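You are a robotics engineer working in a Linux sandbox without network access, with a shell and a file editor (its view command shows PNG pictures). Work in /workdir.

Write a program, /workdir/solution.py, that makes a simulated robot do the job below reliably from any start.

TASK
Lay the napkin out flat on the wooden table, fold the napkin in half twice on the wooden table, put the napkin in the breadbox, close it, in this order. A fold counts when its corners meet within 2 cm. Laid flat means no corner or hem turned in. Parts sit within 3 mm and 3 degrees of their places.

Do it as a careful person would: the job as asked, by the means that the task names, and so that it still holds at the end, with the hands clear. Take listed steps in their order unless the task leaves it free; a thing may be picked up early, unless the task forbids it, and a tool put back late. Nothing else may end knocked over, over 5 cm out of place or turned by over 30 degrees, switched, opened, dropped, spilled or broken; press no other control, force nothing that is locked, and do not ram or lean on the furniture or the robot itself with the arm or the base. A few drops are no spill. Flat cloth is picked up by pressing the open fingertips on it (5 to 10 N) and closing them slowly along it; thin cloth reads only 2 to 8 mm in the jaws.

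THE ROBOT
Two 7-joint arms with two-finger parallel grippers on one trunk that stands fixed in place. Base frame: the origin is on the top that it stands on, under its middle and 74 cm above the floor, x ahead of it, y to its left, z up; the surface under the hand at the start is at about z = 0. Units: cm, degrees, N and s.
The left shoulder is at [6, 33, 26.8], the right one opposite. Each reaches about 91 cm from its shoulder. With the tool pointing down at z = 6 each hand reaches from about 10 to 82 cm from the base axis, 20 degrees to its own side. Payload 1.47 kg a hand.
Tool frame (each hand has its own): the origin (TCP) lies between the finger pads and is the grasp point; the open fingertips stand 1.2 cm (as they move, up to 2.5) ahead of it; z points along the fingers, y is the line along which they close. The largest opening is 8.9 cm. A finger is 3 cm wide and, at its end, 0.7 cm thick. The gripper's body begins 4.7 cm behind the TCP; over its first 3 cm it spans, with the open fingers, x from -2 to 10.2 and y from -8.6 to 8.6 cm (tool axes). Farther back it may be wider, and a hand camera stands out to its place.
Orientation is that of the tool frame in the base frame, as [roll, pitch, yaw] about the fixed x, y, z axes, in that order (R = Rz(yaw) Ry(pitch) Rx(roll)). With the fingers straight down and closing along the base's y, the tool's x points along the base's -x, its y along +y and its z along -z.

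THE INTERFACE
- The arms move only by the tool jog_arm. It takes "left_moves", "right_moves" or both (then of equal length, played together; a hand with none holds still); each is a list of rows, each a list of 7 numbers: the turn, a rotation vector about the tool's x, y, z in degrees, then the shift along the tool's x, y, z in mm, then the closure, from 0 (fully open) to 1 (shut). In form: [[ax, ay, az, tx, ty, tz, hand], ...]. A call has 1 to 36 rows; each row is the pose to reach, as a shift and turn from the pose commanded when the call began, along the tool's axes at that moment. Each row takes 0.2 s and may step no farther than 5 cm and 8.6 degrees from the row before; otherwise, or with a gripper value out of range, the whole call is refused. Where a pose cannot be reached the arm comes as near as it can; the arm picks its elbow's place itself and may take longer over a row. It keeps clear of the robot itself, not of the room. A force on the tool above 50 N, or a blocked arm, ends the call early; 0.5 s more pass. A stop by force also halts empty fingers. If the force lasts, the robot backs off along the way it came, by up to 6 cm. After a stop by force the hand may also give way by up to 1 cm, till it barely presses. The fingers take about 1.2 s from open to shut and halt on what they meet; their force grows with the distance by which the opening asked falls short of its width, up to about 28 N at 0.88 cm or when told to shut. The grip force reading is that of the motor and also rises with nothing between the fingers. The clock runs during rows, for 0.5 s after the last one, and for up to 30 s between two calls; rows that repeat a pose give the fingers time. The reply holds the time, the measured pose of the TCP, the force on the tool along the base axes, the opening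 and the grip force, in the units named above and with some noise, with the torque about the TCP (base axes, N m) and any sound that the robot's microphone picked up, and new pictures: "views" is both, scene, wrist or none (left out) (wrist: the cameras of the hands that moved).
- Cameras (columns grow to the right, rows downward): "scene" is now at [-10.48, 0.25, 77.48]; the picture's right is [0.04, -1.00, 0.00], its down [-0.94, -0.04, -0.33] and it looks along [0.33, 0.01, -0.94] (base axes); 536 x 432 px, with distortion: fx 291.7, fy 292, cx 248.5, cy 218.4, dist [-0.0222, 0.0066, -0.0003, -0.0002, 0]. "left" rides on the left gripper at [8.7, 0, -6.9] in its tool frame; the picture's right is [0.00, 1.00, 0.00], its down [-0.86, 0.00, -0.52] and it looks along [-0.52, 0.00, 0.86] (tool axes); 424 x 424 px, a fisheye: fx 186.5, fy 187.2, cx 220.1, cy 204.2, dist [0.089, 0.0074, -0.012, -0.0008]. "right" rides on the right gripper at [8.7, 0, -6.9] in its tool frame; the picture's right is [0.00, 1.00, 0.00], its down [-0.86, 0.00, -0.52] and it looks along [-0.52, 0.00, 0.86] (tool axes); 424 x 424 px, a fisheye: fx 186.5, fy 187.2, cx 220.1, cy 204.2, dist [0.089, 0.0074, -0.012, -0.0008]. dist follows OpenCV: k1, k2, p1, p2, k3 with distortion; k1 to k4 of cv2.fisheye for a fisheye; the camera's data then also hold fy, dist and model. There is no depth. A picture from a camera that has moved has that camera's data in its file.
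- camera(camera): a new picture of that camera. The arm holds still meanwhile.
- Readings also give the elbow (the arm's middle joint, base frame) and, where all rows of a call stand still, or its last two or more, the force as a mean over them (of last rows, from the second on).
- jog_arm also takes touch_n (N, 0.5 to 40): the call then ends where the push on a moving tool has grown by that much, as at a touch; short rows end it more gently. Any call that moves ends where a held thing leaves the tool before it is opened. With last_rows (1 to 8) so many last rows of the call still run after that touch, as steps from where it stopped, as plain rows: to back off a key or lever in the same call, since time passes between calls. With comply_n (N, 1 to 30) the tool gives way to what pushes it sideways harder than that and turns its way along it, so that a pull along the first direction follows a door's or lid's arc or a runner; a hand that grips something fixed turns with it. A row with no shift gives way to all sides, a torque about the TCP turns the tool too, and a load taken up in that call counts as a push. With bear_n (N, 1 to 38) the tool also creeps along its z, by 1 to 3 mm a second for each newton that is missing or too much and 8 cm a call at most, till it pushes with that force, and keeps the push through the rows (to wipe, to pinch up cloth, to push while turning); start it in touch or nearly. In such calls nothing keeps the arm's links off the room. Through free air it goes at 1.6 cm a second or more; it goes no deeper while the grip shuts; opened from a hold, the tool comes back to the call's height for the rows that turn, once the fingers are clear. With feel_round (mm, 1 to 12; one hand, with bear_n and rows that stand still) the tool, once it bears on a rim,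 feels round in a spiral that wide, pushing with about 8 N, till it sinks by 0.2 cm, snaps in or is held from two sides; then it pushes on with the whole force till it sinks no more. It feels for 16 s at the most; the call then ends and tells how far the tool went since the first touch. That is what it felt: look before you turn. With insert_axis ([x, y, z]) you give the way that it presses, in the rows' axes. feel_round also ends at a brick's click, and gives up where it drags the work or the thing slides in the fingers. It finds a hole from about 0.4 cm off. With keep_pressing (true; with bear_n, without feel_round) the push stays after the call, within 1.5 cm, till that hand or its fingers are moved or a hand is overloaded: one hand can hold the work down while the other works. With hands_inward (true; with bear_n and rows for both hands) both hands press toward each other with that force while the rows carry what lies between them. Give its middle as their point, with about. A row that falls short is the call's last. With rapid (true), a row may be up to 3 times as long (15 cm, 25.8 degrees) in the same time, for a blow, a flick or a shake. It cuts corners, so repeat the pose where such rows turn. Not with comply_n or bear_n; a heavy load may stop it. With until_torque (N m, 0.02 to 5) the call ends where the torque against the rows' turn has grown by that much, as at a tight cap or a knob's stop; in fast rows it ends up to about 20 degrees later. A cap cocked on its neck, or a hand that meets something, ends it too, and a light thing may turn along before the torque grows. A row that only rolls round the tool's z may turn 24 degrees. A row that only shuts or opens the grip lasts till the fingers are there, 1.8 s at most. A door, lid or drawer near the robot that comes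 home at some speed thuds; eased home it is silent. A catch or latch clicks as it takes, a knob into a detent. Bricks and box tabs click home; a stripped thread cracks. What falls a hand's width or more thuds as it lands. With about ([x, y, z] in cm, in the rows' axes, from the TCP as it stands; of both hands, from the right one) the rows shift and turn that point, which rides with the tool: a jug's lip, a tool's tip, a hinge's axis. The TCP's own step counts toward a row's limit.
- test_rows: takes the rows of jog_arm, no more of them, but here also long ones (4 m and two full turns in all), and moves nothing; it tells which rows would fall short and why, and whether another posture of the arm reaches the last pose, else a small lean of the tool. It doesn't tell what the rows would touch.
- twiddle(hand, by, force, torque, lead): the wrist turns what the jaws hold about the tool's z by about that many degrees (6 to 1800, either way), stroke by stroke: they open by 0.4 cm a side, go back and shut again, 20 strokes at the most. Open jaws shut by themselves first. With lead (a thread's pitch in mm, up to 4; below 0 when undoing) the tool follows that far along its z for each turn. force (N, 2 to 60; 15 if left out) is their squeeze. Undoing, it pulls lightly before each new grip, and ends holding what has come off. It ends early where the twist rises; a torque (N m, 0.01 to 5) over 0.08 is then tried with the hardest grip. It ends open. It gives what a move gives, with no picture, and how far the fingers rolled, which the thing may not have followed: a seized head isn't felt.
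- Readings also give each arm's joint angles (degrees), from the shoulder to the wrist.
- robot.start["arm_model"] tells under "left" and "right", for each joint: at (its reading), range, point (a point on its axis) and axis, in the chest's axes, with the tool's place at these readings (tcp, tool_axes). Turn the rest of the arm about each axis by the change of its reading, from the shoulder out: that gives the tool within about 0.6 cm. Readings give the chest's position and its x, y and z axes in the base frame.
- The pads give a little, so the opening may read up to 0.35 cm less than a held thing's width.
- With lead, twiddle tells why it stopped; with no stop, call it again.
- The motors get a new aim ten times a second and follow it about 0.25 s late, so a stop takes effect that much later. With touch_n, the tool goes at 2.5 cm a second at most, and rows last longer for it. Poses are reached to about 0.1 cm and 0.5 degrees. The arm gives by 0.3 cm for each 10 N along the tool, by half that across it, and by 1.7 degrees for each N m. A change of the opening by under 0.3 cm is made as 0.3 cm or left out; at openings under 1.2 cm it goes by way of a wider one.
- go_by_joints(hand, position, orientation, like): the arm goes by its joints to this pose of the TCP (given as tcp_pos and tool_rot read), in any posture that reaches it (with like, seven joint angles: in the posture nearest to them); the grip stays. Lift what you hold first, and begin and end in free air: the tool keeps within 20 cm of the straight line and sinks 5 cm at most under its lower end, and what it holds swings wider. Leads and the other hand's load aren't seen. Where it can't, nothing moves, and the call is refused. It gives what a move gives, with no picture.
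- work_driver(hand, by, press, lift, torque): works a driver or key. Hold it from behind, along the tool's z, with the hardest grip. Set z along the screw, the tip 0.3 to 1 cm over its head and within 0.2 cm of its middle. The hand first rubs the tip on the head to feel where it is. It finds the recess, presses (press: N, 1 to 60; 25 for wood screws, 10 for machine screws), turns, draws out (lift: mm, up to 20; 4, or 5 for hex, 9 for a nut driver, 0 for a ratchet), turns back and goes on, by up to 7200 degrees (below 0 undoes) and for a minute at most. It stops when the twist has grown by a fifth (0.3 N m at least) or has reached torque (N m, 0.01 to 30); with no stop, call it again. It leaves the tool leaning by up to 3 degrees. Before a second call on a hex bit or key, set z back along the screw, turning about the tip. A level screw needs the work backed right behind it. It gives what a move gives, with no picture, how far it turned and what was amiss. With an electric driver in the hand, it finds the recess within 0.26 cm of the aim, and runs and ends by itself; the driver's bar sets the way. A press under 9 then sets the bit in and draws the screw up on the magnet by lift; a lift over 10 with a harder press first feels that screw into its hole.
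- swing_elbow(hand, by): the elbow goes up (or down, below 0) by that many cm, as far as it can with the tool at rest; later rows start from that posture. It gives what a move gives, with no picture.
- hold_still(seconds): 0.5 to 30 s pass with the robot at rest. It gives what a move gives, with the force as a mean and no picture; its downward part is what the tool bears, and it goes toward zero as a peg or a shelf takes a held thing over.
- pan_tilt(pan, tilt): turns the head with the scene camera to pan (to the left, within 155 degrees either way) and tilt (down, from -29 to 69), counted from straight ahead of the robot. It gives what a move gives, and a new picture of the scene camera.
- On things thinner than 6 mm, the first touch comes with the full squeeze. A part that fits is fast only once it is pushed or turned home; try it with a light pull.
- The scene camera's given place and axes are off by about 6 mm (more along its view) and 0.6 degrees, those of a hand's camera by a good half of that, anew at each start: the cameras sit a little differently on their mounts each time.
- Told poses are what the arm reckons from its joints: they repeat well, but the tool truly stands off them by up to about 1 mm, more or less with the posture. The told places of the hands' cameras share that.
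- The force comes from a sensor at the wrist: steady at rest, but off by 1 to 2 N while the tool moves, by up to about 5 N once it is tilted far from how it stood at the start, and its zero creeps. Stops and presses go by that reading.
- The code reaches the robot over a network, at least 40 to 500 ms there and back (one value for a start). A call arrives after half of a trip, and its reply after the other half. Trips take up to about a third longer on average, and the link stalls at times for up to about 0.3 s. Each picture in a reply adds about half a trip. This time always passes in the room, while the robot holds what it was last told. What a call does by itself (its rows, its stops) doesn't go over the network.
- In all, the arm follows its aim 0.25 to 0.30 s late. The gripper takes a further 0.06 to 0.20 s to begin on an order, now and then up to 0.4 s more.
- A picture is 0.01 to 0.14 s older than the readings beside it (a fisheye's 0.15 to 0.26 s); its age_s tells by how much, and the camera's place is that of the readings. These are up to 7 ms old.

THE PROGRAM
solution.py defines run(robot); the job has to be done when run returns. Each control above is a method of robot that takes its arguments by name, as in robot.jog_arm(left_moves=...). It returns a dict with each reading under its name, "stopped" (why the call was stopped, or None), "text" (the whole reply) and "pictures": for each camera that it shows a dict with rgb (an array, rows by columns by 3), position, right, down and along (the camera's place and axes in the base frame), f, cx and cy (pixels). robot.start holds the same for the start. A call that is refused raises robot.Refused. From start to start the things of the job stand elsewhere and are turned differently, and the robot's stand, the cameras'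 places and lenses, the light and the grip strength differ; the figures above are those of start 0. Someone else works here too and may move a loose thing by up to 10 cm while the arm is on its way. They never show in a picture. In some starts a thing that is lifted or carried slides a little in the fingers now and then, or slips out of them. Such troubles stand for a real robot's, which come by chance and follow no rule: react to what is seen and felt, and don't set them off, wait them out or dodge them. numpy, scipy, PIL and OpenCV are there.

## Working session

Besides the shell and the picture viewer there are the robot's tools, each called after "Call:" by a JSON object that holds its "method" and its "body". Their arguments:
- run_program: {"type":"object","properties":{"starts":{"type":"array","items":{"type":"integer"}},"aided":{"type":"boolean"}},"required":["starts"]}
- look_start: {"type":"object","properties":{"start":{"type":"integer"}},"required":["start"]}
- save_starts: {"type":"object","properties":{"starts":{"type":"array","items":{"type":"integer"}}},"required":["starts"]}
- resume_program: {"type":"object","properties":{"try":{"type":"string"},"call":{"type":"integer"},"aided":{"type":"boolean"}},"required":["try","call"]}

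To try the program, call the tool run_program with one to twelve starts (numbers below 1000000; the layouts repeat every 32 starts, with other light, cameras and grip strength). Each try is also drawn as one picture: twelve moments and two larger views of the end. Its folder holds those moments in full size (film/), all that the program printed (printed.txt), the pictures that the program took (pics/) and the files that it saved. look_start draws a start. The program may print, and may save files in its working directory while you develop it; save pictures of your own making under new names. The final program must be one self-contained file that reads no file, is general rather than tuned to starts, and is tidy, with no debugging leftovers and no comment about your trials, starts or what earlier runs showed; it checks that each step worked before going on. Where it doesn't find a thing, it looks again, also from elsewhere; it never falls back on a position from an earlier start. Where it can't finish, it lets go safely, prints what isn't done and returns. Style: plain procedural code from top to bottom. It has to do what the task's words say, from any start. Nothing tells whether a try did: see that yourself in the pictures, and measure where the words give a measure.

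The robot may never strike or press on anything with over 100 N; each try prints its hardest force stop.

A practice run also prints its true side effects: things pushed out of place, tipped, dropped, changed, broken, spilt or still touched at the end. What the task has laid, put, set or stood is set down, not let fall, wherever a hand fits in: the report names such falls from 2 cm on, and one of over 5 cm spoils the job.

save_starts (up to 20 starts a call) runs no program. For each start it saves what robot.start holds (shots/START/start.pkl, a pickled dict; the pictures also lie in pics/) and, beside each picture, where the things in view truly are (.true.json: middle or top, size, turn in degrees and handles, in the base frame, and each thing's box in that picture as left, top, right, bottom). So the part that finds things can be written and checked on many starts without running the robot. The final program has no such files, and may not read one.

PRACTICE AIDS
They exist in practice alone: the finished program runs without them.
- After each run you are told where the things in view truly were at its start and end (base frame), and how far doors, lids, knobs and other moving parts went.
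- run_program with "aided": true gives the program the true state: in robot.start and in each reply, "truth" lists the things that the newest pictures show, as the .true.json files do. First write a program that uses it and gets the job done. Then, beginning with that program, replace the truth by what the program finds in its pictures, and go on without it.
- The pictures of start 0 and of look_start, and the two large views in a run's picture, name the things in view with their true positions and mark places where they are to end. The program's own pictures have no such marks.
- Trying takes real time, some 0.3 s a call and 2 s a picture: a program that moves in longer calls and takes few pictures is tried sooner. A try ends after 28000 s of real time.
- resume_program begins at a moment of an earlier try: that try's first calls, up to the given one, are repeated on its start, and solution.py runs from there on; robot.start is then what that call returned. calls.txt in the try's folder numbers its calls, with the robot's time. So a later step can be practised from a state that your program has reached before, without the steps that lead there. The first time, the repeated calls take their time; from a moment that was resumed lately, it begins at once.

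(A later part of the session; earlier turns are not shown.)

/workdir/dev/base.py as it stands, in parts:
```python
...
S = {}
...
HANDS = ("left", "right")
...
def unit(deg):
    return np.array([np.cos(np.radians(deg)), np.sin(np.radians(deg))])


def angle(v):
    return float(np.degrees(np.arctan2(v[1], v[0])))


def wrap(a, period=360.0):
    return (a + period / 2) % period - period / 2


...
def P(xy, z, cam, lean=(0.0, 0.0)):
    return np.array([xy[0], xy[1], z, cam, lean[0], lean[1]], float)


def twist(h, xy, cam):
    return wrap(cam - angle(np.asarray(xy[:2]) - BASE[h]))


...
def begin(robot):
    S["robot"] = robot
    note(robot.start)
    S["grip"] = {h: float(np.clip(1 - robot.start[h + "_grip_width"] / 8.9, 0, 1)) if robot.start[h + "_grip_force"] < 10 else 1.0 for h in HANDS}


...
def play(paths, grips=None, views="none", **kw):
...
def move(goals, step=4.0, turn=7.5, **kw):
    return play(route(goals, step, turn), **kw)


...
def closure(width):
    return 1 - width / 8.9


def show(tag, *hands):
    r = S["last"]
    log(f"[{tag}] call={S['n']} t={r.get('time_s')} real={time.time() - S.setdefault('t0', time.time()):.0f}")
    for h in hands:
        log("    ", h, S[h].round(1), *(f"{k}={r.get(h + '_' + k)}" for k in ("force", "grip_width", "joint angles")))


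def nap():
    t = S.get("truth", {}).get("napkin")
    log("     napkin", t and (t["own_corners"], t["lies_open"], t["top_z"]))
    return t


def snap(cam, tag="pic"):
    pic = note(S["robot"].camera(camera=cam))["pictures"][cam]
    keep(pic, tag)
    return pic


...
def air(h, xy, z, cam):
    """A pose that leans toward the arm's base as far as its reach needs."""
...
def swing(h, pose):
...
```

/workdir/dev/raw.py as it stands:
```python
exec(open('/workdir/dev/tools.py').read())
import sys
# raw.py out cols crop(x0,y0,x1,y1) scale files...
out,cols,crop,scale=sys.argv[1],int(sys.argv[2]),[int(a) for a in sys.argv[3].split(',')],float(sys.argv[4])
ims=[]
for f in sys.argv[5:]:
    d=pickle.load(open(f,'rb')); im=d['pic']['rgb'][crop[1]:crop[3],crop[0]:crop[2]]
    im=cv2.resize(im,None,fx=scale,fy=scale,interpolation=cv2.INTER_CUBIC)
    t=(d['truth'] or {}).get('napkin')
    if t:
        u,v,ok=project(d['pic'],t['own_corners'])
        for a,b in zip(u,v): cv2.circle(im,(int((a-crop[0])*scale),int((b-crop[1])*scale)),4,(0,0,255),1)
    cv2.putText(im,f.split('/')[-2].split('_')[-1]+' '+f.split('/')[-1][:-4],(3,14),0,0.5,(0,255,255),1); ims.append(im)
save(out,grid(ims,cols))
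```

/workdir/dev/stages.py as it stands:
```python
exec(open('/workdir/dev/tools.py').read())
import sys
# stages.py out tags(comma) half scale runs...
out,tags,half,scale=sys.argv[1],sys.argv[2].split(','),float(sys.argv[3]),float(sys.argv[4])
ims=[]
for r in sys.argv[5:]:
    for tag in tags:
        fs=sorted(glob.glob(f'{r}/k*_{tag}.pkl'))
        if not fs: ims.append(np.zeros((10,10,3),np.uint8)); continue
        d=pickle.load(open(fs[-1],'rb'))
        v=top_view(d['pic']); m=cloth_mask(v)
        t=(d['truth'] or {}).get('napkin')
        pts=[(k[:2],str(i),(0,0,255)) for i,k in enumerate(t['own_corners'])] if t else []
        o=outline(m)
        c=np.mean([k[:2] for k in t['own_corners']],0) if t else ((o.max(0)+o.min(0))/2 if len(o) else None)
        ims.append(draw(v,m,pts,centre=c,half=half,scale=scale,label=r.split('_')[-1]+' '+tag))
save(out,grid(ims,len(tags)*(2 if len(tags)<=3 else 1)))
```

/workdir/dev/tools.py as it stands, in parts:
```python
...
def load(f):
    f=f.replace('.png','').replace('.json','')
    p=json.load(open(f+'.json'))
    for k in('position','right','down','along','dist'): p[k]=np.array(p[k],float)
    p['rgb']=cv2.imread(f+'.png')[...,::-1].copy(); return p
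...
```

View /workdir/start0/pics/000_scene.png

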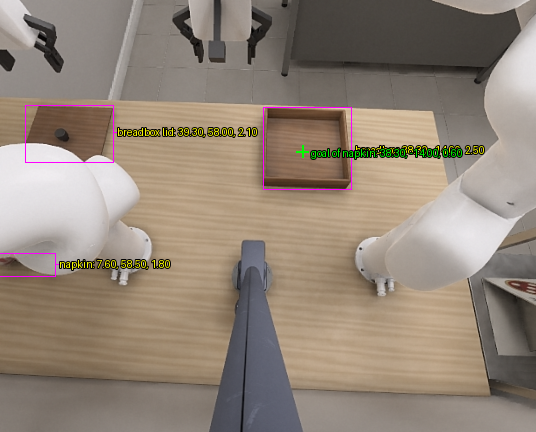

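View /tmp/a.png

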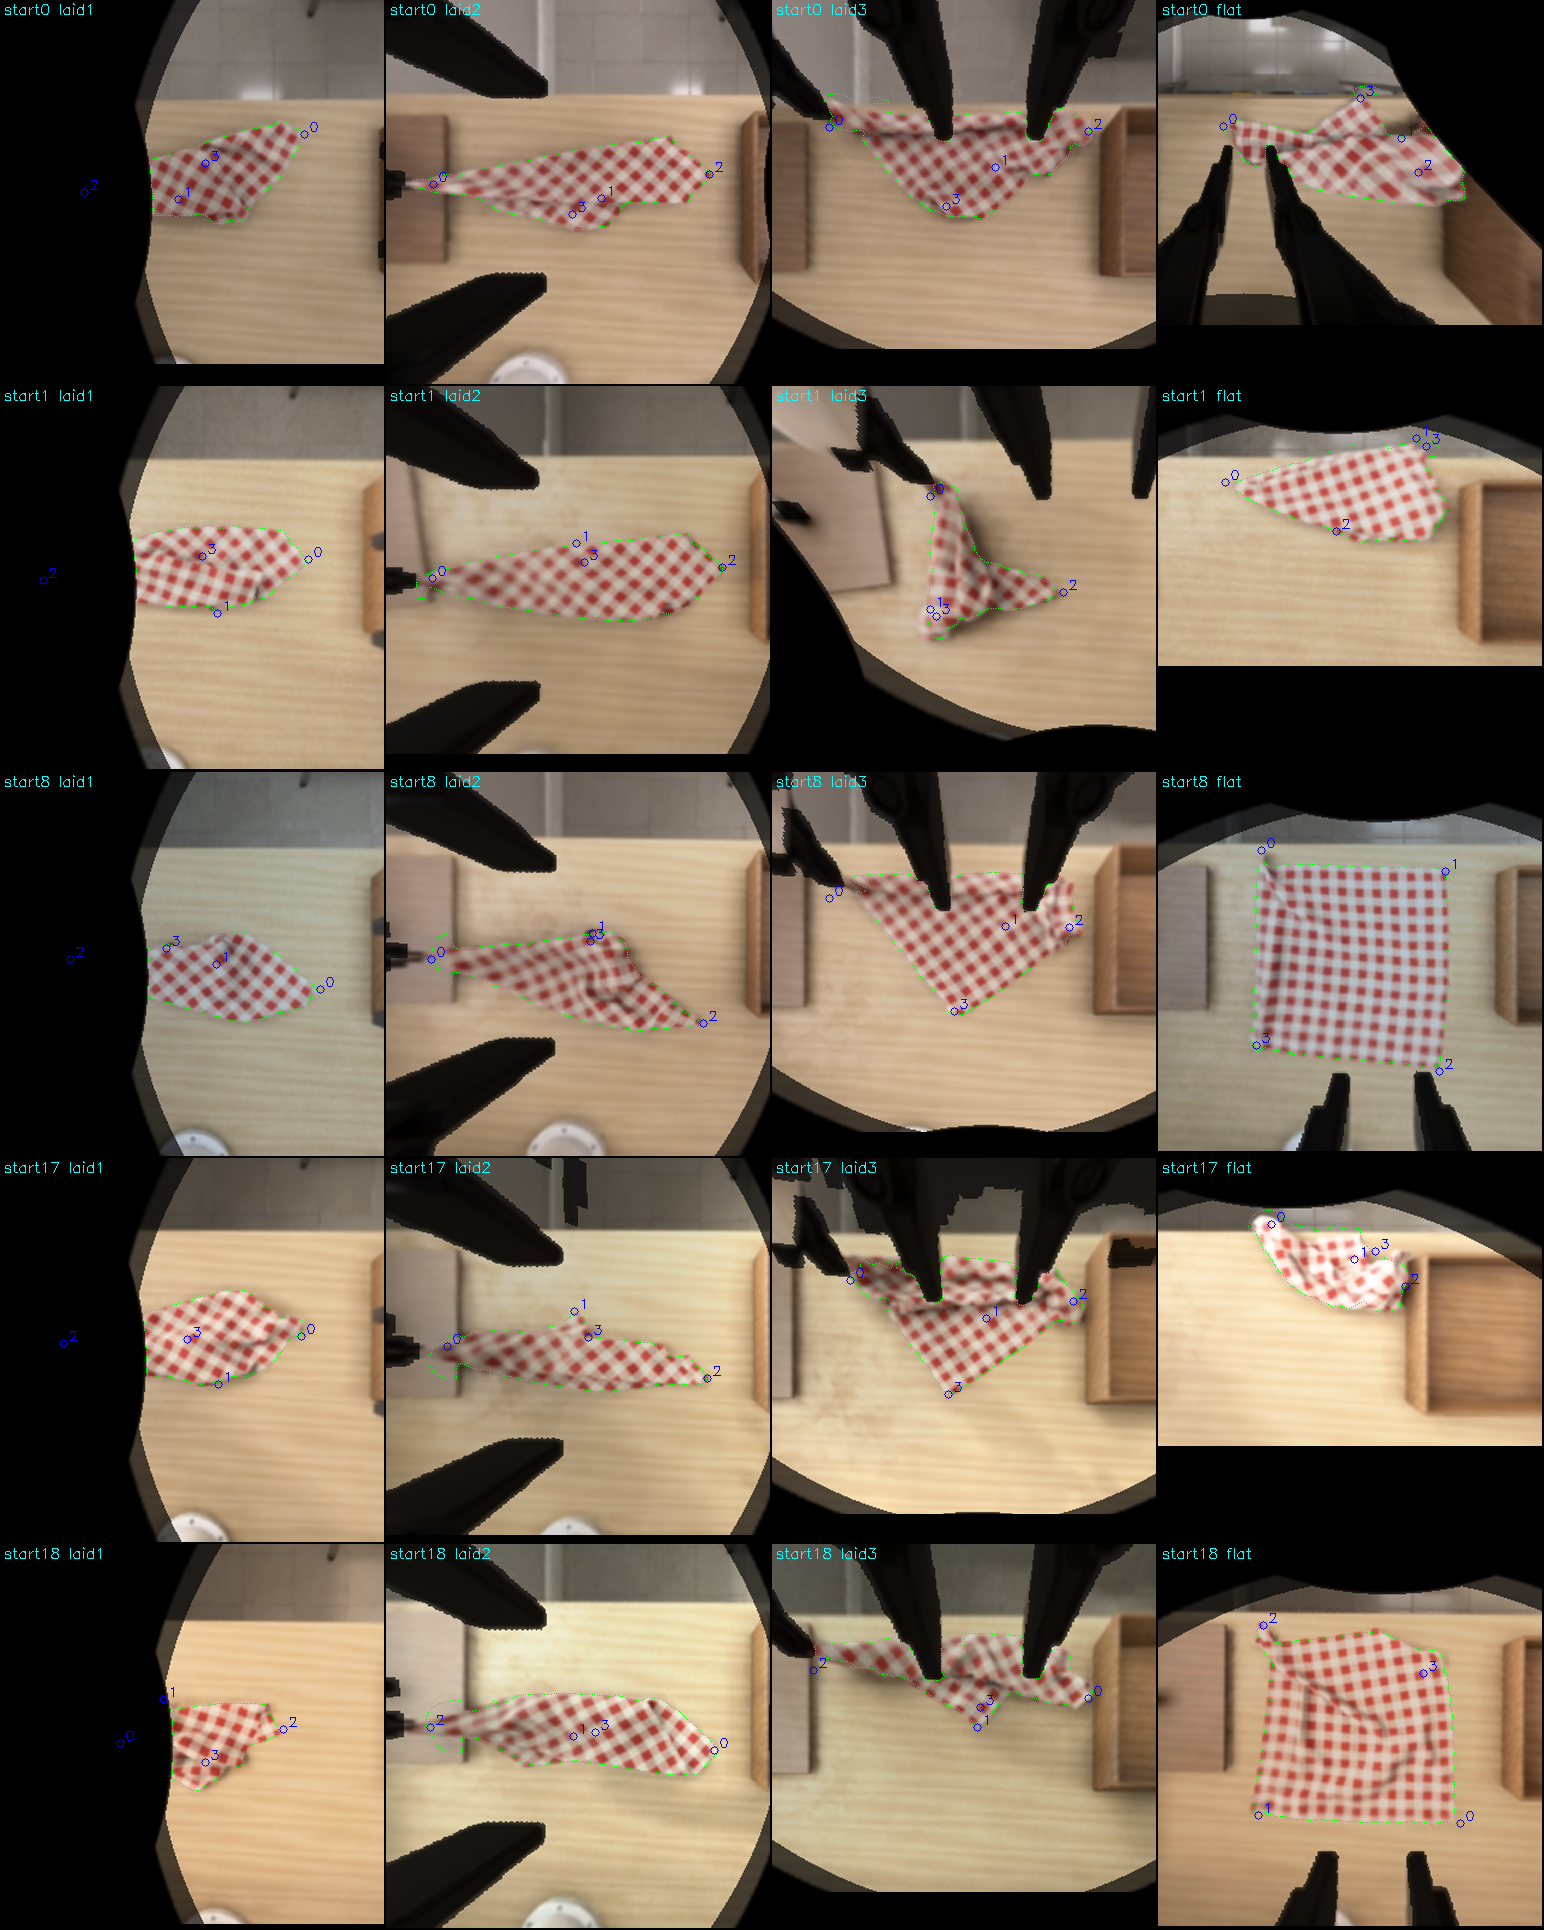

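```bash
cd /workdir; tail -12 runs/006_start8/log.txt; cat runs/007_start8/log.txt; python3 -c "
import pickle,json
d=pickle.load(open('runs/006_start8/k040_flat.pkl','rb'))
for k,v in d['truth'].items(): print(k,v)
"; ls runs/007_start8 runs/008_start18; cat runs/007_start8/calls.txt | tail -40
```

```text
[taut] call=36 t=115.7 real=621
     left [56.1  5.9 37.9 -0.1 -0.7  0.6] force=[-2.0, -0.2, -0.4] grip_width=0.2 joint angles=[16.7, 21.6, 16.6, 64.8, -6.0, 93.5, 31.6]
     right [ 26.8   6.2  37.9 179.8   0.2   0.1] force=[1.7, 0.1, 0.1] grip_width=0.2 joint angles=[-19.8, 39.4, 112.9, 95.8, -36.2, 99.7, -88.0]
     napkin ([[59.2, 6.0, 35.6], [55.5, 5.1, 6.5], [24.2, 7.6, 6.2], [25.3, 6.2, 34.3]], 0.09, 36.5)
[down] call=37 t=120.6 real=664
     left [56.4 41.1  3.  -0.  -0.   0.1] force=[-1.2, -0.2, 0.0] grip_width=0.2 joint angles=[-11.4, 25.2, 2.3, 119.3, -1.4, 35.6, -8.2]
     right [ 27.3  40.9   3.2 180.1  -0.1 -24.7] force=[1.2, 0.3, 0.1] grip_width=0.2 joint angles=[41.2, 78.0, 61.1, 62.3, -68.5, 46.7, -82.0]
     napkin ([[59.4, 41.1, 0.6], [55.5, 11.7, 1.6], [22.1, 12.7, 0.1], [25.9, 41.6, 0.1]], 0.87, 2.1)
[flat] call=40 t=126.2 real=686
     left [38.  22.9 28.  -0.  -0.1 -0. ] force=[-0.3, -0.1, -0.2] grip_width=3.0 joint angles=[0.5, -28.9, 14.0, 134.7, 7.0, 73.5, 10.8]
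     right [ 30.1 -11.   24.8  90.    0.1  -0.1] force=[0.1, 0.0, 0.0] grip_width=3.0 joint angles=[-70.9, 51.9, 129.9, 138.0, -37.4, 83.0, -12.1]
     napkin ([[59.0, 42.4, 0.5], [55.5, 11.7, 1.6], [22.1, 12.7, 0.1], [26.5, 43.2, 0.1]], 0.9, 1.6)
[begin] call=0 t=126.4 real=-0
     left [38.  22.9 27.9 -0.  -0.   0.1] force=[-0.3, 0.0, -0.1] grip_width=3.0 joint angles=[0.5, -28.8, 14.0, 134.7, 7.0, 73.5, 10.8]
     right [ 30.1 -11.   24.8  90.1   0.1   0.1] force=[-0.1, 0.3, 0.0] grip_width=3.0 joint angles=[-70.8, 51.7, 129.8, 137.9, -37.3, 83.1, -12.2]
     napkin ([[59.0, 42.4, 0.5], [55.5, 11.7, 1.6], [22.1, 12.7, 0.1], [26.5, 43.2, 0.1]], 0.9, 1.6)
[sw] call=1 t=130.6 real=5
     right [ 30.  -10.   22.  -60.2  -0.2  -0.1] force=[-0.2, 0.1, 0.0] grip_width=3.0 joint angles=[41.2, -26.7, 2.4, 143.8, 1.2, 62.8, 103.0]
[A touch] call=4 t=135.2 real=14
     right [ 24.5  14.7   2.7 -51.7   0.   -0.2] force=[-0.1, 0.1, 1.1] grip_width=3.0 joint angles=[67.5, 25.7, 1.3, 119.3, -0.8, 34.8, 121.0]
[A shut] call=7 t=142.6 real=38
     right [ 24.5  14.7   2.6 -51.7  -0.1  -0.6] force=[0.5, 0.5, 3.4] grip_width=0.0 joint angles=[67.4, 25.8, 1.4, 119.5, -0.8, 34.2, 120.9]
     napkin ([[58.9, 42.7, 0.6], [55.2, 11.6, 1.6], [23.7, 13.8, 0.0], [26.5, 43.2, 0.1]], 0.9, 1.6)
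[A up] call=9 t=144.2 real=43
     right [ 26.   15.7   9.8 -51.6   0.    0.1] force=[0.4, 0.1, 0.4] grip_width=0.0 joint angles=[66.5, 20.1, 1.3, 113.5, -0.7, 46.6, 119.7]
     napkin ([[58.9, 42.7, 0.6], [55.2, 11.6, 1.6], [22.7, 12.9, 0.1], [26.5, 43.2, 0.1]], 0.9, 1.6)
[A off] call=13 t=149.1 real=53
     right [ 24.1  14.2  11.9 -51.6   0.    0.3] force=[-0.6, -0.1, -0.1] grip_width=3.0 joint angles=[67.1, 14.6, 2.1, 117.6, -0.8, 48.1, 121.2]
     napkin ([[58.9, 42.7, 0.6], [55.2, 11.6, 1.6], [22.4, 12.6, 0.1], [26.5, 43.2, 0.1]], 0.91, 1.6)
[B touch] call=17 t=155.9 real=62
     left [ 53.1  14.    2.7 -47.7   0.1   0.2] force=[-0.3, 0.1, 0.5] grip_width=2.52 joint angles=[21.1, 25.4, 0.7, 119.7, -0.1, 34.9, -25.8]
[B shut] call=20 t=158.6 real=74
     left [ 53.2  14.    2.6 -47.7   0.    0.4] force=[-0.3, -0.2, 2.9] grip_width=0.08 joint angles=[21.0, 25.4, 0.9, 119.9, 0.1, 34.6, -26.0]
     napkin ([[59.0, 43.4, 0.6], [55.5, 11.5, 1.7], [22.9, 12.1, 0.1], [26.5, 43.3, 0.1]], 0.92, 1.7)
[B up] call=22 t=160.2 real=81
     left [ 51.5  15.5   9.8 -47.7  -0.   -0. ] force=[-0.5, 0.4, -0.7] grip_width=0.08 joint angles=[20.3, 13.6, 0.8, 123.0, -0.3, 43.4, -26.5]
     napkin ([[59.2, 43.3, 0.1], [51.2, 14.9, 2.9], [23.0, 12.1, 0.1], [26.5, 43.3, 0.1]], 0.88, 7.6)
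[B off] call=26 t=165.1 real=99
     left [ 53.4  13.6  11.9 -47.8   0.    0. ] force=[0.0, 0.2, -0.3] grip_width=2.48 joint angles=[20.6, 15.6, 1.7, 116.1, -0.6, 48.4, -25.0]
     napkin ([[59.2, 43.4, 0.2], [52.8, 13.2, 0.1], [23.2, 12.0, 0.1], [26.5, 43.3, 0.1]], 0.92, 1.7)
[jog] call=27 t=169.6 real=104
     right [ 30.  -10.   22.   60.1  -0.3   0.1] force=[-0.1, 0.3, 0.3] grip_width=3.0 joint angles=[63.9, -28.1, -17.9, 143.6, -9.6, 63.6, -7.9]
[elbow] call=28 t=170.7 real=105
     right [ 30.  -10.   22.   60.   -0.3   0.1] force=[-0.1, 0.3, 0.2] grip_width=3.0 joint angles=[63.8, -28.1, -17.8, 143.6, -9.5, 63.6, -7.7]
napkin {'name': 'napkin', 'centre': [40.3, 28.0, 0.2], 'corners': [[59.0, 42.4, 0.5], [25.2, 43.5, 0.1], [22.1, 12.7, 0.1], [55.5, 11.7, 1.6]], 'top_z': 1.6, 'own_corners': [[59.0, 42.4, 0.5], [55.5, 11.7, 1.6], [22.1, 12.7, 0.1], [26.5, 43.2, 0.1]], 'lies_open': 0.9}
wooden table {'name': 'wooden table', 'top': [20.3, 21.0, 0.0], 'size': [142.0, 78.0], 'yaw': -90.0}
breadbox inside {'name': 'breadbox inside', 'top': [43.3, -9.0, 0.6], 'size': [22.4, 22.4], 'yaw': 90.0}
breadbox lid {'name': 'breadbox lid', 'centre': [44.3, 63.0, 2.1], 'size': [24.0, 24.0, 4.2], 'yaw': 90.0, 'tilt': 0, 'foot_top_z': [0.0, 4.2]}
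breadbox {'name': 'breadbox', 'centre': [43.3, -9.0, 2.5], 'size': [24.0, 24.0, 5.0], 'yaw': 90.0, 'tilt': 0, 'foot_top_z': [0.0, 5.0]}
runs/007_start8:
calls.txt
film
film.png
k005_Aa.pkl
k007_Ab.pkl
k009_Ac.pkl
k013_Ad.pkl
k018_Ba.pkl
k020_Bb.pkl
k022_Bc.pkl
k026_Bd.pkl
log.txt
pics
printed.txt
solution.py

runs/008_start18:
calls.txt
film
film.png
k005_Aa.pkl
k007_Ab.pkl
k009_Ac.pkl
k013_Ad.pkl
k017_Ba.pkl
k019_Bb.pkl
k021_Bc.pkl
k025_Bd.pkl
log.txt
pics
printed.txt
solution.py
29 102.1 s jog_arm
30 102.2 s camera
31 104.4 s jog_arm
32 106.1 s jog_arm
33 109.8 s jog_arm
34 113.9 s jog_arm
35 115.7 s jog_arm
36 115.9 s camera
37 120.6 s jog_arm
38 122.2 s jog_arm
39 126.2 s jog_arm
40 126.4 s camera
41 130.6 s go_by_joints
42 132.5 s go_by_joints
43 133.7 s jog_arm
44 135.2 s jog_arm
45 135.5 s camera
46 142.6 s jog_arm
47 142.8 s camera
48 144.2 s jog_arm
49 144.4 s camera
50 146.1 s jog_arm
51 147.7 s jog_arm
52 149.1 s jog_arm
53 149.3 s camera
54 151.2 s go_by_joints
55 153.3 s go_by_joints
56 154.4 s jog_arm
57 155.9 s jog_arm
58 156.2 s camera
59 158.6 s jog_arm
60 158.9 s camera
61 160.2 s jog_arm
62 160.4 s camera
63 162.1 s jog_arm
64 163.7 s jog_arm
65 165.1 s jog_arm
66 165.3 s camera
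67 169.6 s jog_arm
68 170.7 s swing_elbow
```

```bash
cd /workdir; python3 dev/raw.py /tmp/a.png 4 110,120,330,340 1.6 runs/007_start8/k*.pkl runs/008_start18/k*.pkl
```

```text
(no output)
```

View /tmp/a.png

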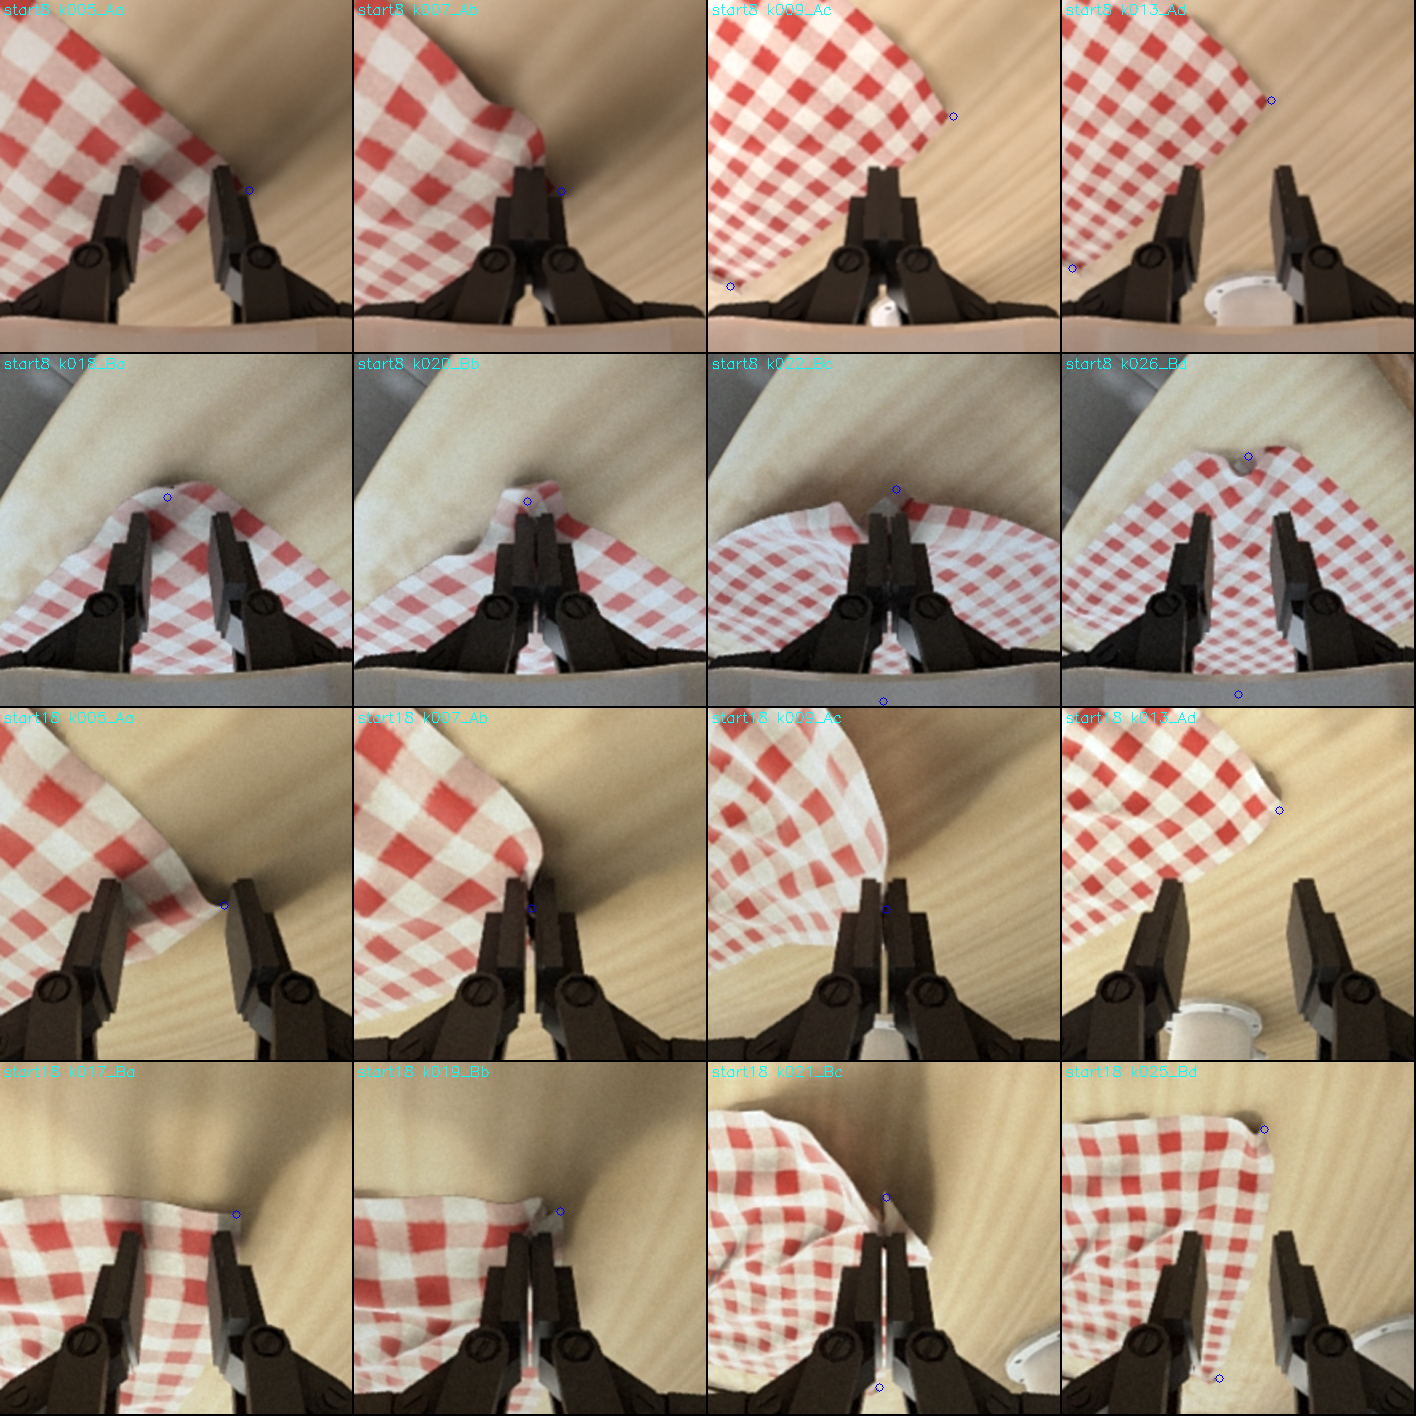

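```bash
cd /workdir; python3 - <<'E'
import json,glob,numpy as np,pickle
for s in range(32):
    T={}
    for f in glob.glob(f'shots/{s}/**/*.true.json',recursive=True):
        d=json.load(open(f))
        for t in (d['things'] if isinstance(d,dict) else d): T[t['name']]=t
    xe=T['wooden table']['top'][0]+39; b=T['breadbox']['centre']; l=T.get('breadbox lid'); n=T.get('napkin')
    print(s,round(xe,1),'box',b[:2],T['breadbox']['yaw'],'lid',l and (l['centre'][:2],l['yaw'],round(l['centre'][1]-b[1]-24,1)),'nap',n and (n['centre'],n['lies_open'],n['top_z']))
st=pickle.load(open('shots/0/start.pkl','rb'))
print(st['arm_model']['left'])
E
```

```text
0 54.3 box [38.3, -14.0] 90.0 lid ([39.3, 58.0], 90.0, 48.0) nap ([7.6, 58.5, 1.8], 0.27, 5.7)
1 59.3 box [43.3, -14.0] 90.0 lid ([46.6, 62.4], 98.0, 52.4) nap ([13.9, 54.2, 1.9], 0.25, 6.7)
2 54.3 box [38.3, -14.0] 90.0 lid ([39.3, 58.0], 90.0, 48.0) nap ([9.6, 59.9, 1.8], 0.24, 5.5)
3 54.3 box [38.3, -9.0] 90.0 lid ([39.3, 63.0], 90.0, 48.0) nap ([9.7, 67.7, 1.9], 0.24, 6.9)
4 54.3 box [38.3, -14.0] 90.0 lid ([41.4, 55.1], -177.0, 45.1) nap ([8.4, 54.2, 1.7], 0.21, 5.8)
5 54.3 box [38.3, -19.0] 90.0 lid ([41.5, 59.4], 0.0, 54.4) nap ([9.7, 52.8, 1.9], 0.29, 6.3)
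6 54.3 box [38.3, -9.0] 90.0 lid ([41.1, 60.1], 87.0, 45.1) nap ([8.6, 66.9, 2.0], 0.23, 6.8)
7 59.3 box [43.3, -14.0] 90.0 lid ([45.2, 66.3], -89.0, 56.3) nap ([13.2, 55.5, 2.0], 0.27, 6.5)
8 59.3 box [43.3, -9.0] 90.0 lid ([44.3, 63.0], 90.0, 48.0) nap ([15.6, 60.9, 1.7], 0.29, 6.6)
9 59.3 box [43.3, -19.0] 90.0 lid ([44.3, 53.0], 90.0, 48.0) nap ([13.8, 55.3, 1.7], 0.3, 5.6)
10 59.3 box [43.3, -14.0] 90.0 lid ([44.3, 58.0], 90.0, 48.0) nap ([12.0, 54.1, 2.2], 0.23, 7.0)
11 59.3 box [43.3, -14.0] 90.0 lid ([44.3, 58.0], 90.0, 48.0) nap ([12.3, 57.2, 1.7], 0.33, 6.4)
12 59.3 box [43.3, -9.0] 90.0 lid ([44.3, 63.0], 90.0, 48.0) nap ([14.1, 61.1, 2.0], 0.25, 6.2)
13 59.3 box [43.3, -14.0] 90.0 lid ([44.3, 58.0], 90.0, 48.0) nap ([14.5, 60.0, 2.0], 0.22, 6.0)
14 54.3 box [38.3, -19.0] 90.0 lid ([39.3, 53.0], 90.0, 48.0) nap ([10.2, 51.8, 2.0], 0.21, 6.6)
15 54.3 box [38.3, -14.0] 90.0 lid ([39.3, 58.0], 90.0, 48.0) nap ([10.2, 57.0, 1.8], 0.24, 5.8)
16 54.3 box [38.3, -9.0] 90.0 lid ([39.3, 63.0], 90.0, 48.0) nap ([7.5, 61.0, 2.0], 0.26, 6.4)
17 59.3 box [43.3, -9.0] 90.0 lid ([44.3, 63.0], 90.0, 48.0) nap ([15.2, 62.5, 1.7], 0.33, 5.5)
18 59.3 box [43.3, -9.0] 90.0 lid ([45.9, 60.3], 90.0, 45.3) nap ([18.7, 63.4, 1.8], 0.2, 6.6)
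19 59.3 box [43.3, -19.0] 90.0 lid ([44.3, 53.0], 90.0, 48.0) nap ([11.5, 51.6, 1.8], 0.26, 6.0)
20 59.3 box [43.3, -9.0] 90.0 lid ([44.3, 63.0], 90.0, 48.0) nap ([17.1, 55.9, 1.8], 0.23, 6.0)
21 54.3 box [38.3, -19.0] 90.0 lid ([39.3, 53.0], 90.0, 48.0) nap ([7.3, 54.8, 2.0], 0.31, 7.2)
22 59.3 box [43.3, -9.0] 90.0 lid ([46.3, 63.5], 2.0, 48.5) nap ([18.7, 63.4, 1.8], 0.2, 6.6)
23 59.3 box [43.3, -14.0] 90.0 lid ([44.3, 58.0], 90.0, 48.0) nap ([16.4, 58.6, 1.6], 0.27, 5.6)
24 59.3 box [43.3, -14.0] 90.0 lid ([44.3, 58.0], 90.0, 48.0) nap ([15.5, 63.2, 1.9], 0.23, 5.8)
25 59.3 box [43.3, -19.0] 90.0 lid ([44.3, 53.0], 90.0, 48.0) nap ([13.1, 50.2, 2.2], 0.2, 7.7)
26 59.3 box [43.3, -14.0] 90.0 lid ([44.3, 58.0], 90.0, 48.0) nap ([15.3, 56.0, 1.8], 0.25, 5.5)
27 59.3 box [43.3, -14.0] 90.0 lid ([44.3, 58.0], 90.0, 48.0) nap ([13.3, 54.7, 1.8], 0.28, 5.9)
28 59.3 box [43.3, -14.0] 90.0 lid ([46.2, 50.1], 178.0, 40.1) nap ([18.7, 58.4, 1.8], 0.2, 6.6)
29 54.3 box [38.3, -19.0] 90.0 lid ([40.3, 46.5], 90.0, 41.5) nap ([9.3, 53.4, 2.0], 0.22, 6.4)
30 54.3 box [38.3, -19.0] 90.0 lid ([39.3, 53.0], 90.0, 48.0) nap ([10.2, 54.1, 1.7], 0.3, 6.4)
31 59.3 box [43.3, -14.0] 90.0 lid ([44.3, 58.0], 90.0, 48.0) nap ([16.0, 60.4, 1.6], 0.29, 5.3)
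{'at': [-50.02, -37.44, 20.42, 128.93, 12.22, 86.8, 145.72], 'range': [[-175.0, 175.0], [-116.0, 118.0], [-175.0, 175.0], [-3.0, 181.0], [-175.0, 175.0], [-95.0, 178.0], [-175.0, 175.0]], 'point': [[6.0, 33.0, 0.0], [6.0, 33.0, 0.0], [-5.45, 19.35, 23.27], [-1.53, 21.17, 26.26], [28.01, 39.29, 31.91], [28.01, 39.29, 31.91], [34.29, 43.57, 22.22]], 'axis': [[0.0, 0.0, -1.0], [-0.7662, 0.6425, 0.0], [0.3906, 0.4658, -0.794], [-0.5401, 0.8144, 0.2121], [-0.8254, -0.5619, 0.0556], [-0.5627, 0.8267, 0.0008], [0.0002, -0.0008, 1.0]], 'slides': [False, False, False, False, False, False, False], 'tcp': [34.29, 43.58, 7.24], 'tool_axes': [[-1.0, 0.0007, 0.0002], [0.0007, 1.0, 0.0008], [-0.0002, 0.0008, -1.0]]}
```

```bash
cd /workdir; cat > dev/e5.py <<'E'
def corners():
    return np.array(S["truth"]["napkin"]["own_corners"])[:, :2]


def at(q, z):
    return np.r_[q[:2], z, q[3:]]


def pinch(poses, width=4.0):
    move({h: [at(q, 9), at(q, 3.3)] for h, q in poses.items()}, grips={h: closure(width) for h in poses})
    show("above", *poses)
    g = [closure(w) for w in [width] * 5 + [3, 2, 1, 0]]
    play({h: [S[h]] * len(g) for h in poses}, grips={h: g for h in poses}, bear_n=7)
    show("pinch", *poses)


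def let_go(hands, d, width=3.0, sweep=0.0):
    play({h: [S[h]] for h in hands}, grips={h: closure(width) for h in hands})
    move({h: [S[h] + np.r_[d * sweep, 0.8, 0, 0, 0], S[h] + np.r_[d * sweep, 9, 0, 0, 0]] for h in hands}, step=2.5)


def look(tag, xy, z=24):
    move({"left": [P(xy, z, 0)] * 2, "right": P([30, -8], 18, S["right"][3] if abs(twist("right", [30, -8], S["right"][3])) < 150 else 0)}, grips={"left": 0})
    snap("left", tag); show(tag, *HANDS); nap()


def hem_poses(a, b, out, cams, side=1.6, inset=1.3):
    """a, b: corners for right and left hand."""
    e = (b - a) / np.linalg.norm(b - a)
    n = unit(angle(e) + 90)
    n = n if n @ unit(out) > 0 else -n
    cam = lambda c: c + wrap(angle(e) - c, 180)
    return {"right": P(a + e * side - n * inset, 3, cam(cams[0])), "left": P(b - e * side - n * inset, 3, cam(cams[1]))}


def run(robot):
    begin(robot)
    show("begin", *HANDS); nap()
    yb = 3
    k = corners()
    swing("right", P([26, 5], 14, 0))
    pinch(hem_poses(k[2], k[1], -90, (0, 0)))
    snap("right", "p1"); snap("left", "p1"); nap()
    gap = np.linalg.norm(S["left"][:2] - S["right"][:2])
    xr = 21.5
    xl = xr + gap
    move({"right": [air("right", [xr + 1, yb + 14], 18, 0), air("right", [xr, yb + 6], 36, 0), air("right", [xr, yb + 1], 35, 0)],
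          "left": [air("left", [xl + 1, yb + 14], 18, 0), air("left", [xl, yb + 6], 36, 0), air("left", [xl, yb + 1], 35, 0)]})
    snap("scene", "hang"); show("hang", *HANDS); nap()
    move({"right": [P([xr, yb + 12], 23, 0, (0, -15)), P([xr, yb + 29], 7, 0, (0, -15)), P([xr, yb + 34.5], 3.3, 0, (0, -15))],
          "left": [air("left", [xl, yb + 12], 23, 0), air("left", [xl, yb + 29], 7, 0), P([xl, yb + 34.5], 3.0, 0)]}, step=2.5)
    snap("right", "d1"); snap("left", "d1"); show("down", *HANDS); nap()
    let_go(HANDS, unit(90), 3.0, 2.0)
    look("flat", [37, yb + 20], 27)

    k = corners()
    pinch(hem_poses(k[3], k[0], -90, (0, 0)))
    snap("right", "p2"); snap("left", "p2"); nap()
    end = hem_poses(k[2], k[1], 90, (0, 0), inset=2.5)
    end["right"][4:] = 0, -15
    end["right"][2], end["left"][2] = 3.5, 3.2
    move({h: [S[h] + (end[h] - S[h]) * t + [0, 0, z, 0, 0, 0] for t, z in ((0.08, 4), (0.4, 11), (0.6, 11), (0.92, 3), (1, 0))] for h in HANDS}, step=2.5)
    snap("right", "d2"); snap("left", "d2"); show("down", *HANDS); nap()
    let_go(HANDS, unit(90), 3.0, 2.0)
    look("half", [37, yb + 26], 24)
E
cat dev/base.py dev/vis.py dev/e5.py > solution.py
```

```text
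(no output)
```

Call:
{"method": "resume_program", "body": {"try": "006_start8", "call": 40, "aided": true}}

```text
start 8: the program ran to its end; ended at 182 s after 25 calls; force stops 0; side effects: none; picture: runs/009_start8/film.png
truly, at the start (base frame, cm): napkin middle [15.6, 60.9, 1.7], its own corners [[13.1, 63.4, 0.1], [19.9, 69.5, 0.8], [25.3, 55.9, 0.1], [6.4, 52.1, 0.1]], 29% lying open; wooden table top [20.3, 21.0, 0.0], turned -90.0 degrees; breadbox inside top [43.3, -9.0, 0.6], turned 90.0 degrees; breadbox lid middle [44.3, 63.0, 2.1], turned 90.0 degrees; breadbox middle [43.3, -9.0, 2.5], turned 90.0 degrees
truly, at the end (base frame, cm): napkin middle [36.5, 31.4, 0.3], its own corners [[53.3, 35.2, 0.2], [53.4, 38.0, 1.2], [19.9, 37.7, 0.2], [20.6, 37.7, 0.5]], 44% lying open; wooden table top [20.3, 21.0, 0.0], turned -90.0 degrees; breadbox inside top [43.3, -9.0, 0.6], turned 90.0 degrees; breadbox lid middle [44.3, 63.0, 2.1], turned 90.0 degrees; breadbox middle [43.3, -9.0, 2.5], turned 90.0 degrees
```

```bash
cd /workdir; cat runs/009_start8/log.txt; python3 dev/raw.py /tmp/a.png 4 60,60,380,340 1.2 runs/009_start8/k*_{p1,d1,p2,d2}.pkl;  python3 dev/stages.py /tmp/b.png flat,half 24 3 runs/009_start8
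```

```text
[begin] call=0 t=126.4 real=-0
     left [38.  22.9 27.9  0.  -0.   0.1] force=[-0.3, 0.0, -0.1] grip_width=3.0 joint angles=[0.5, -28.8, 14.0, 134.7, 7.0, 73.5, 10.8]
     right [ 30.1 -11.   24.8  90.1   0.1   0.1] force=[-0.1, 0.3, 0.0] grip_width=3.0 joint angles=[-70.8, 51.7, 129.8, 137.9, -37.3, 83.1, -12.2]
     napkin ([[59.0, 42.4, 0.5], [55.5, 11.7, 1.6], [22.1, 12.7, 0.1], [26.5, 43.2, 0.1]], 0.9, 1.6)
[above] call=2 t=132.9 real=8
     right [23.7 14.   3.3 -1.5  0.2 -0.1] force=[-0.2, -0.1, 0.1] grip_width=4.0 joint angles=[51.4, 24.9, 18.0, 121.0, -12.4, 35.9, 79.5]
     left [53.9 13.2  3.3 -1.6 -0.  -0.4] force=[-0.4, -0.1, -0.1] grip_width=4.0 joint angles=[5.8, 27.4, 17.3, 116.8, -13.5, 37.9, 30.5]
   SHORT right 0.7111258679024411 [23.7 14.   3.3 -1.5  0.2 -0.1] [23.8 14.2  2.6 -1.6 -0.  -0.5] ["left joints allow a turn about the tool's z of: [230.0, -190.0]", "right joints allow a turn about the tool's z of: [140.0, -290.0]"]
   SHORT left 0.6963476143421466 [53.9 13.2  3.3 -1.6 -0.  -0.4] [54.  13.1  2.6 -1.6 -0.3 -0.4] ["left joints allow a turn about the tool's z of: [230.0, -190.0]", "right joints allow a turn about the tool's z of: [140.0, -290.0]"]
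[pinch] call=3 t=141.0 real=38
     right [23.8 14.2  2.6 -1.6 -0.  -0.5] force=[-0.2, -0.9, 8.3] grip_width=0.2 joint angles=[52.0, 25.9, 17.4, 120.9, -13.1, 34.5, 80.2]
     left [54.  13.1  2.6 -1.6 -0.3 -0.4] force=[0.2, 0.1, 6.3] grip_width=0.24 joint angles=[6.2, 28.3, 16.8, 116.7, -14.0, 36.7, 30.9]
     napkin ([[59.0, 43.0, 0.4], [56.1, 13.0, 0.3], [22.2, 14.2, 0.1], [26.5, 43.2, 0.1]], 0.89, 1.7)
[hang] call=7 t=144.7 real=58
     left [51.8  4.1 34.6 -0.2  0.4 -0. ] force=[0.0, -0.2, -0.2] grip_width=0.2 joint angles=[11.0, 14.6, 25.5, 80.7, -6.0, 86.5, 36.1]
     right [21.5  3.8 34.5  0.   0.2  0.4] force=[0.0, 0.1, -0.3] grip_width=0.2 joint angles=[45.6, -15.8, 18.4, 113.0, 5.0, 82.5, 62.6]
     napkin ([[55.1, 4.9, 0.7], [53.8, 4.1, 32.3], [20.2, 3.9, 31.9], [22.8, 2.0, 1.7]], 0.08, 33.6)
[down] call=10 t=149.8 real=84
     left [51.8 37.4  2.8  0.2 -0.3 -0. ] force=[-0.2, 0.0, 0.1] grip_width=0.24 joint angles=[-13.0, 18.4, 7.2, 131.0, -4.4, 30.5, -2.3]
     right [ 21.7  37.7   3.4  -0.2   0.1 -14.9] force=[0.2, 0.1, -0.1] grip_width=0.2 joint angles=[66.4, 55.2, 15.1, 72.7, -12.8, 39.2, 82.8]
     napkin ([[54.6, 6.5, 0.1], [53.9, 37.4, 0.7], [20.3, 38.2, 0.8], [21.5, 8.0, 1.0]], 0.89, 2.1)
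[flat] call=14 t=157.8 real=102
     left [37.1 22.9 27.1  0.1  0.1  0.1] force=[-0.2, 0.1, -0.2] grip_width=8.88 joint angles=[9.4, -29.9, 6.9, 137.5, 3.8, 72.3, 14.4]
     right [29.9 -8.  18.  -0.2 -0.2 -0.3] force=[-0.2, 0.4, -0.1] grip_width=3.0 joint angles=[37.4, -21.4, 8.5, 146.2, 3.8, 54.7, 43.4]
     napkin ([[54.6, 6.5, 0.1], [54.0, 36.6, 1.1], [20.2, 38.2, 0.2], [21.5, 8.0, 1.0]], 0.9, 1.8)
[above] call=15 t=160.8 real=106
     right [23.1  9.3  3.2 -2.5  0.   0.3] force=[-0.1, 0.1, 0.4] grip_width=4.0 joint angles=[47.3, 18.5, 20.1, 131.2, -11.9, 32.2, 79.1]
     left [53.   7.8  3.2 -2.6  0.3 -0. ] force=[0.0, 0.0, -0.1] grip_width=4.0 joint angles=[16.4, 29.1, 12.3, 113.2, -9.4, 38.9, 32.0]
   SHORT right 0.6503845016603644 [23.1  9.3  3.2 -2.5  0.   0.3] [23.3  9.3  2.6 -2.8 -0.2  0.1] ["left joints allow a turn about the tool's z of: [240.0, -180.0]", "right joints allow a turn about the tool's z of: [140.0, -290.0]"]
   SHORT left 0.6185466837676843 [53.   7.8  3.2 -2.6  0.3 -0. ] [53.2  7.8  2.6 -2.9 -0.1 -0.2] ["left joints allow a turn about the tool's z of: [240.0, -180.0]", "right joints allow a turn about the tool's z of: [140.0, -290.0]"]
[pinch] call=16 t=169.3 real=137
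     right [23.3  9.3  2.6 -2.8 -0.2  0.1] force=[0.1, -0.9, 6.5] grip_width=0.24 joint angles=[47.7, 19.4, 19.4, 131.2, -12.8, 31.1, 79.9]
     left [53.2  7.8  2.6 -2.9 -0.1 -0.2] force=[-1.2, 0.7, 7.7] grip_width=0.2 joint angles=[16.7, 29.9, 11.9, 113.2, -10.0, 37.8, 32.1]
     napkin ([[54.6, 7.7, 0.1], [53.9, 34.9, 0.7], [19.7, 36.2, 0.2], [22.2, 9.2, 1.3]], 0.86, 1.7)
[down] call=21 t=174.1 real=166
     left [52.  34.2  2.8 -2.5  0.2 -0.1] force=[-0.8, -0.2, 1.5] grip_width=0.2 joint angles=[-5.4, 18.7, 3.9, 130.6, -2.6, 31.0, -2.0]
     right [ 21.5  35.5   3.2  -2.5   0.1 -14.9] force=[0.8, 0.1, 0.3] grip_width=0.24 joint angles=[63.3, 51.4, 17.5, 80.9, -15.9, 35.6, 87.2]
     napkin ([[53.5, 34.2, 0.2], [53.5, 35.2, 0.9], [19.8, 38.1, 0.2], [20.4, 35.7, 1.8]], 0.43, 1.9)
[half] call=25 t=181.5 real=187
     left [37.  29.  24.1 -0.1 -0.1  0. ] force=[-0.1, 0.4, 0.0] grip_width=8.88 joint angles=[-2.4, -32.3, 8.4, 144.0, 4.8, 68.0, 2.9]
     right [30.1 -8.  17.9 -2.5  0.1 -0.1] force=[-0.2, 0.5, 0.2] grip_width=3.04 joint angles=[33.7, -20.9, 11.8, 145.8, 5.3, 54.8, 44.1]
     napkin ([[53.3, 35.2, 0.2], [53.4, 38.0, 1.2], [19.9, 37.7, 0.2], [20.6, 37.7, 0.5]], 0.44, 1.8)
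```

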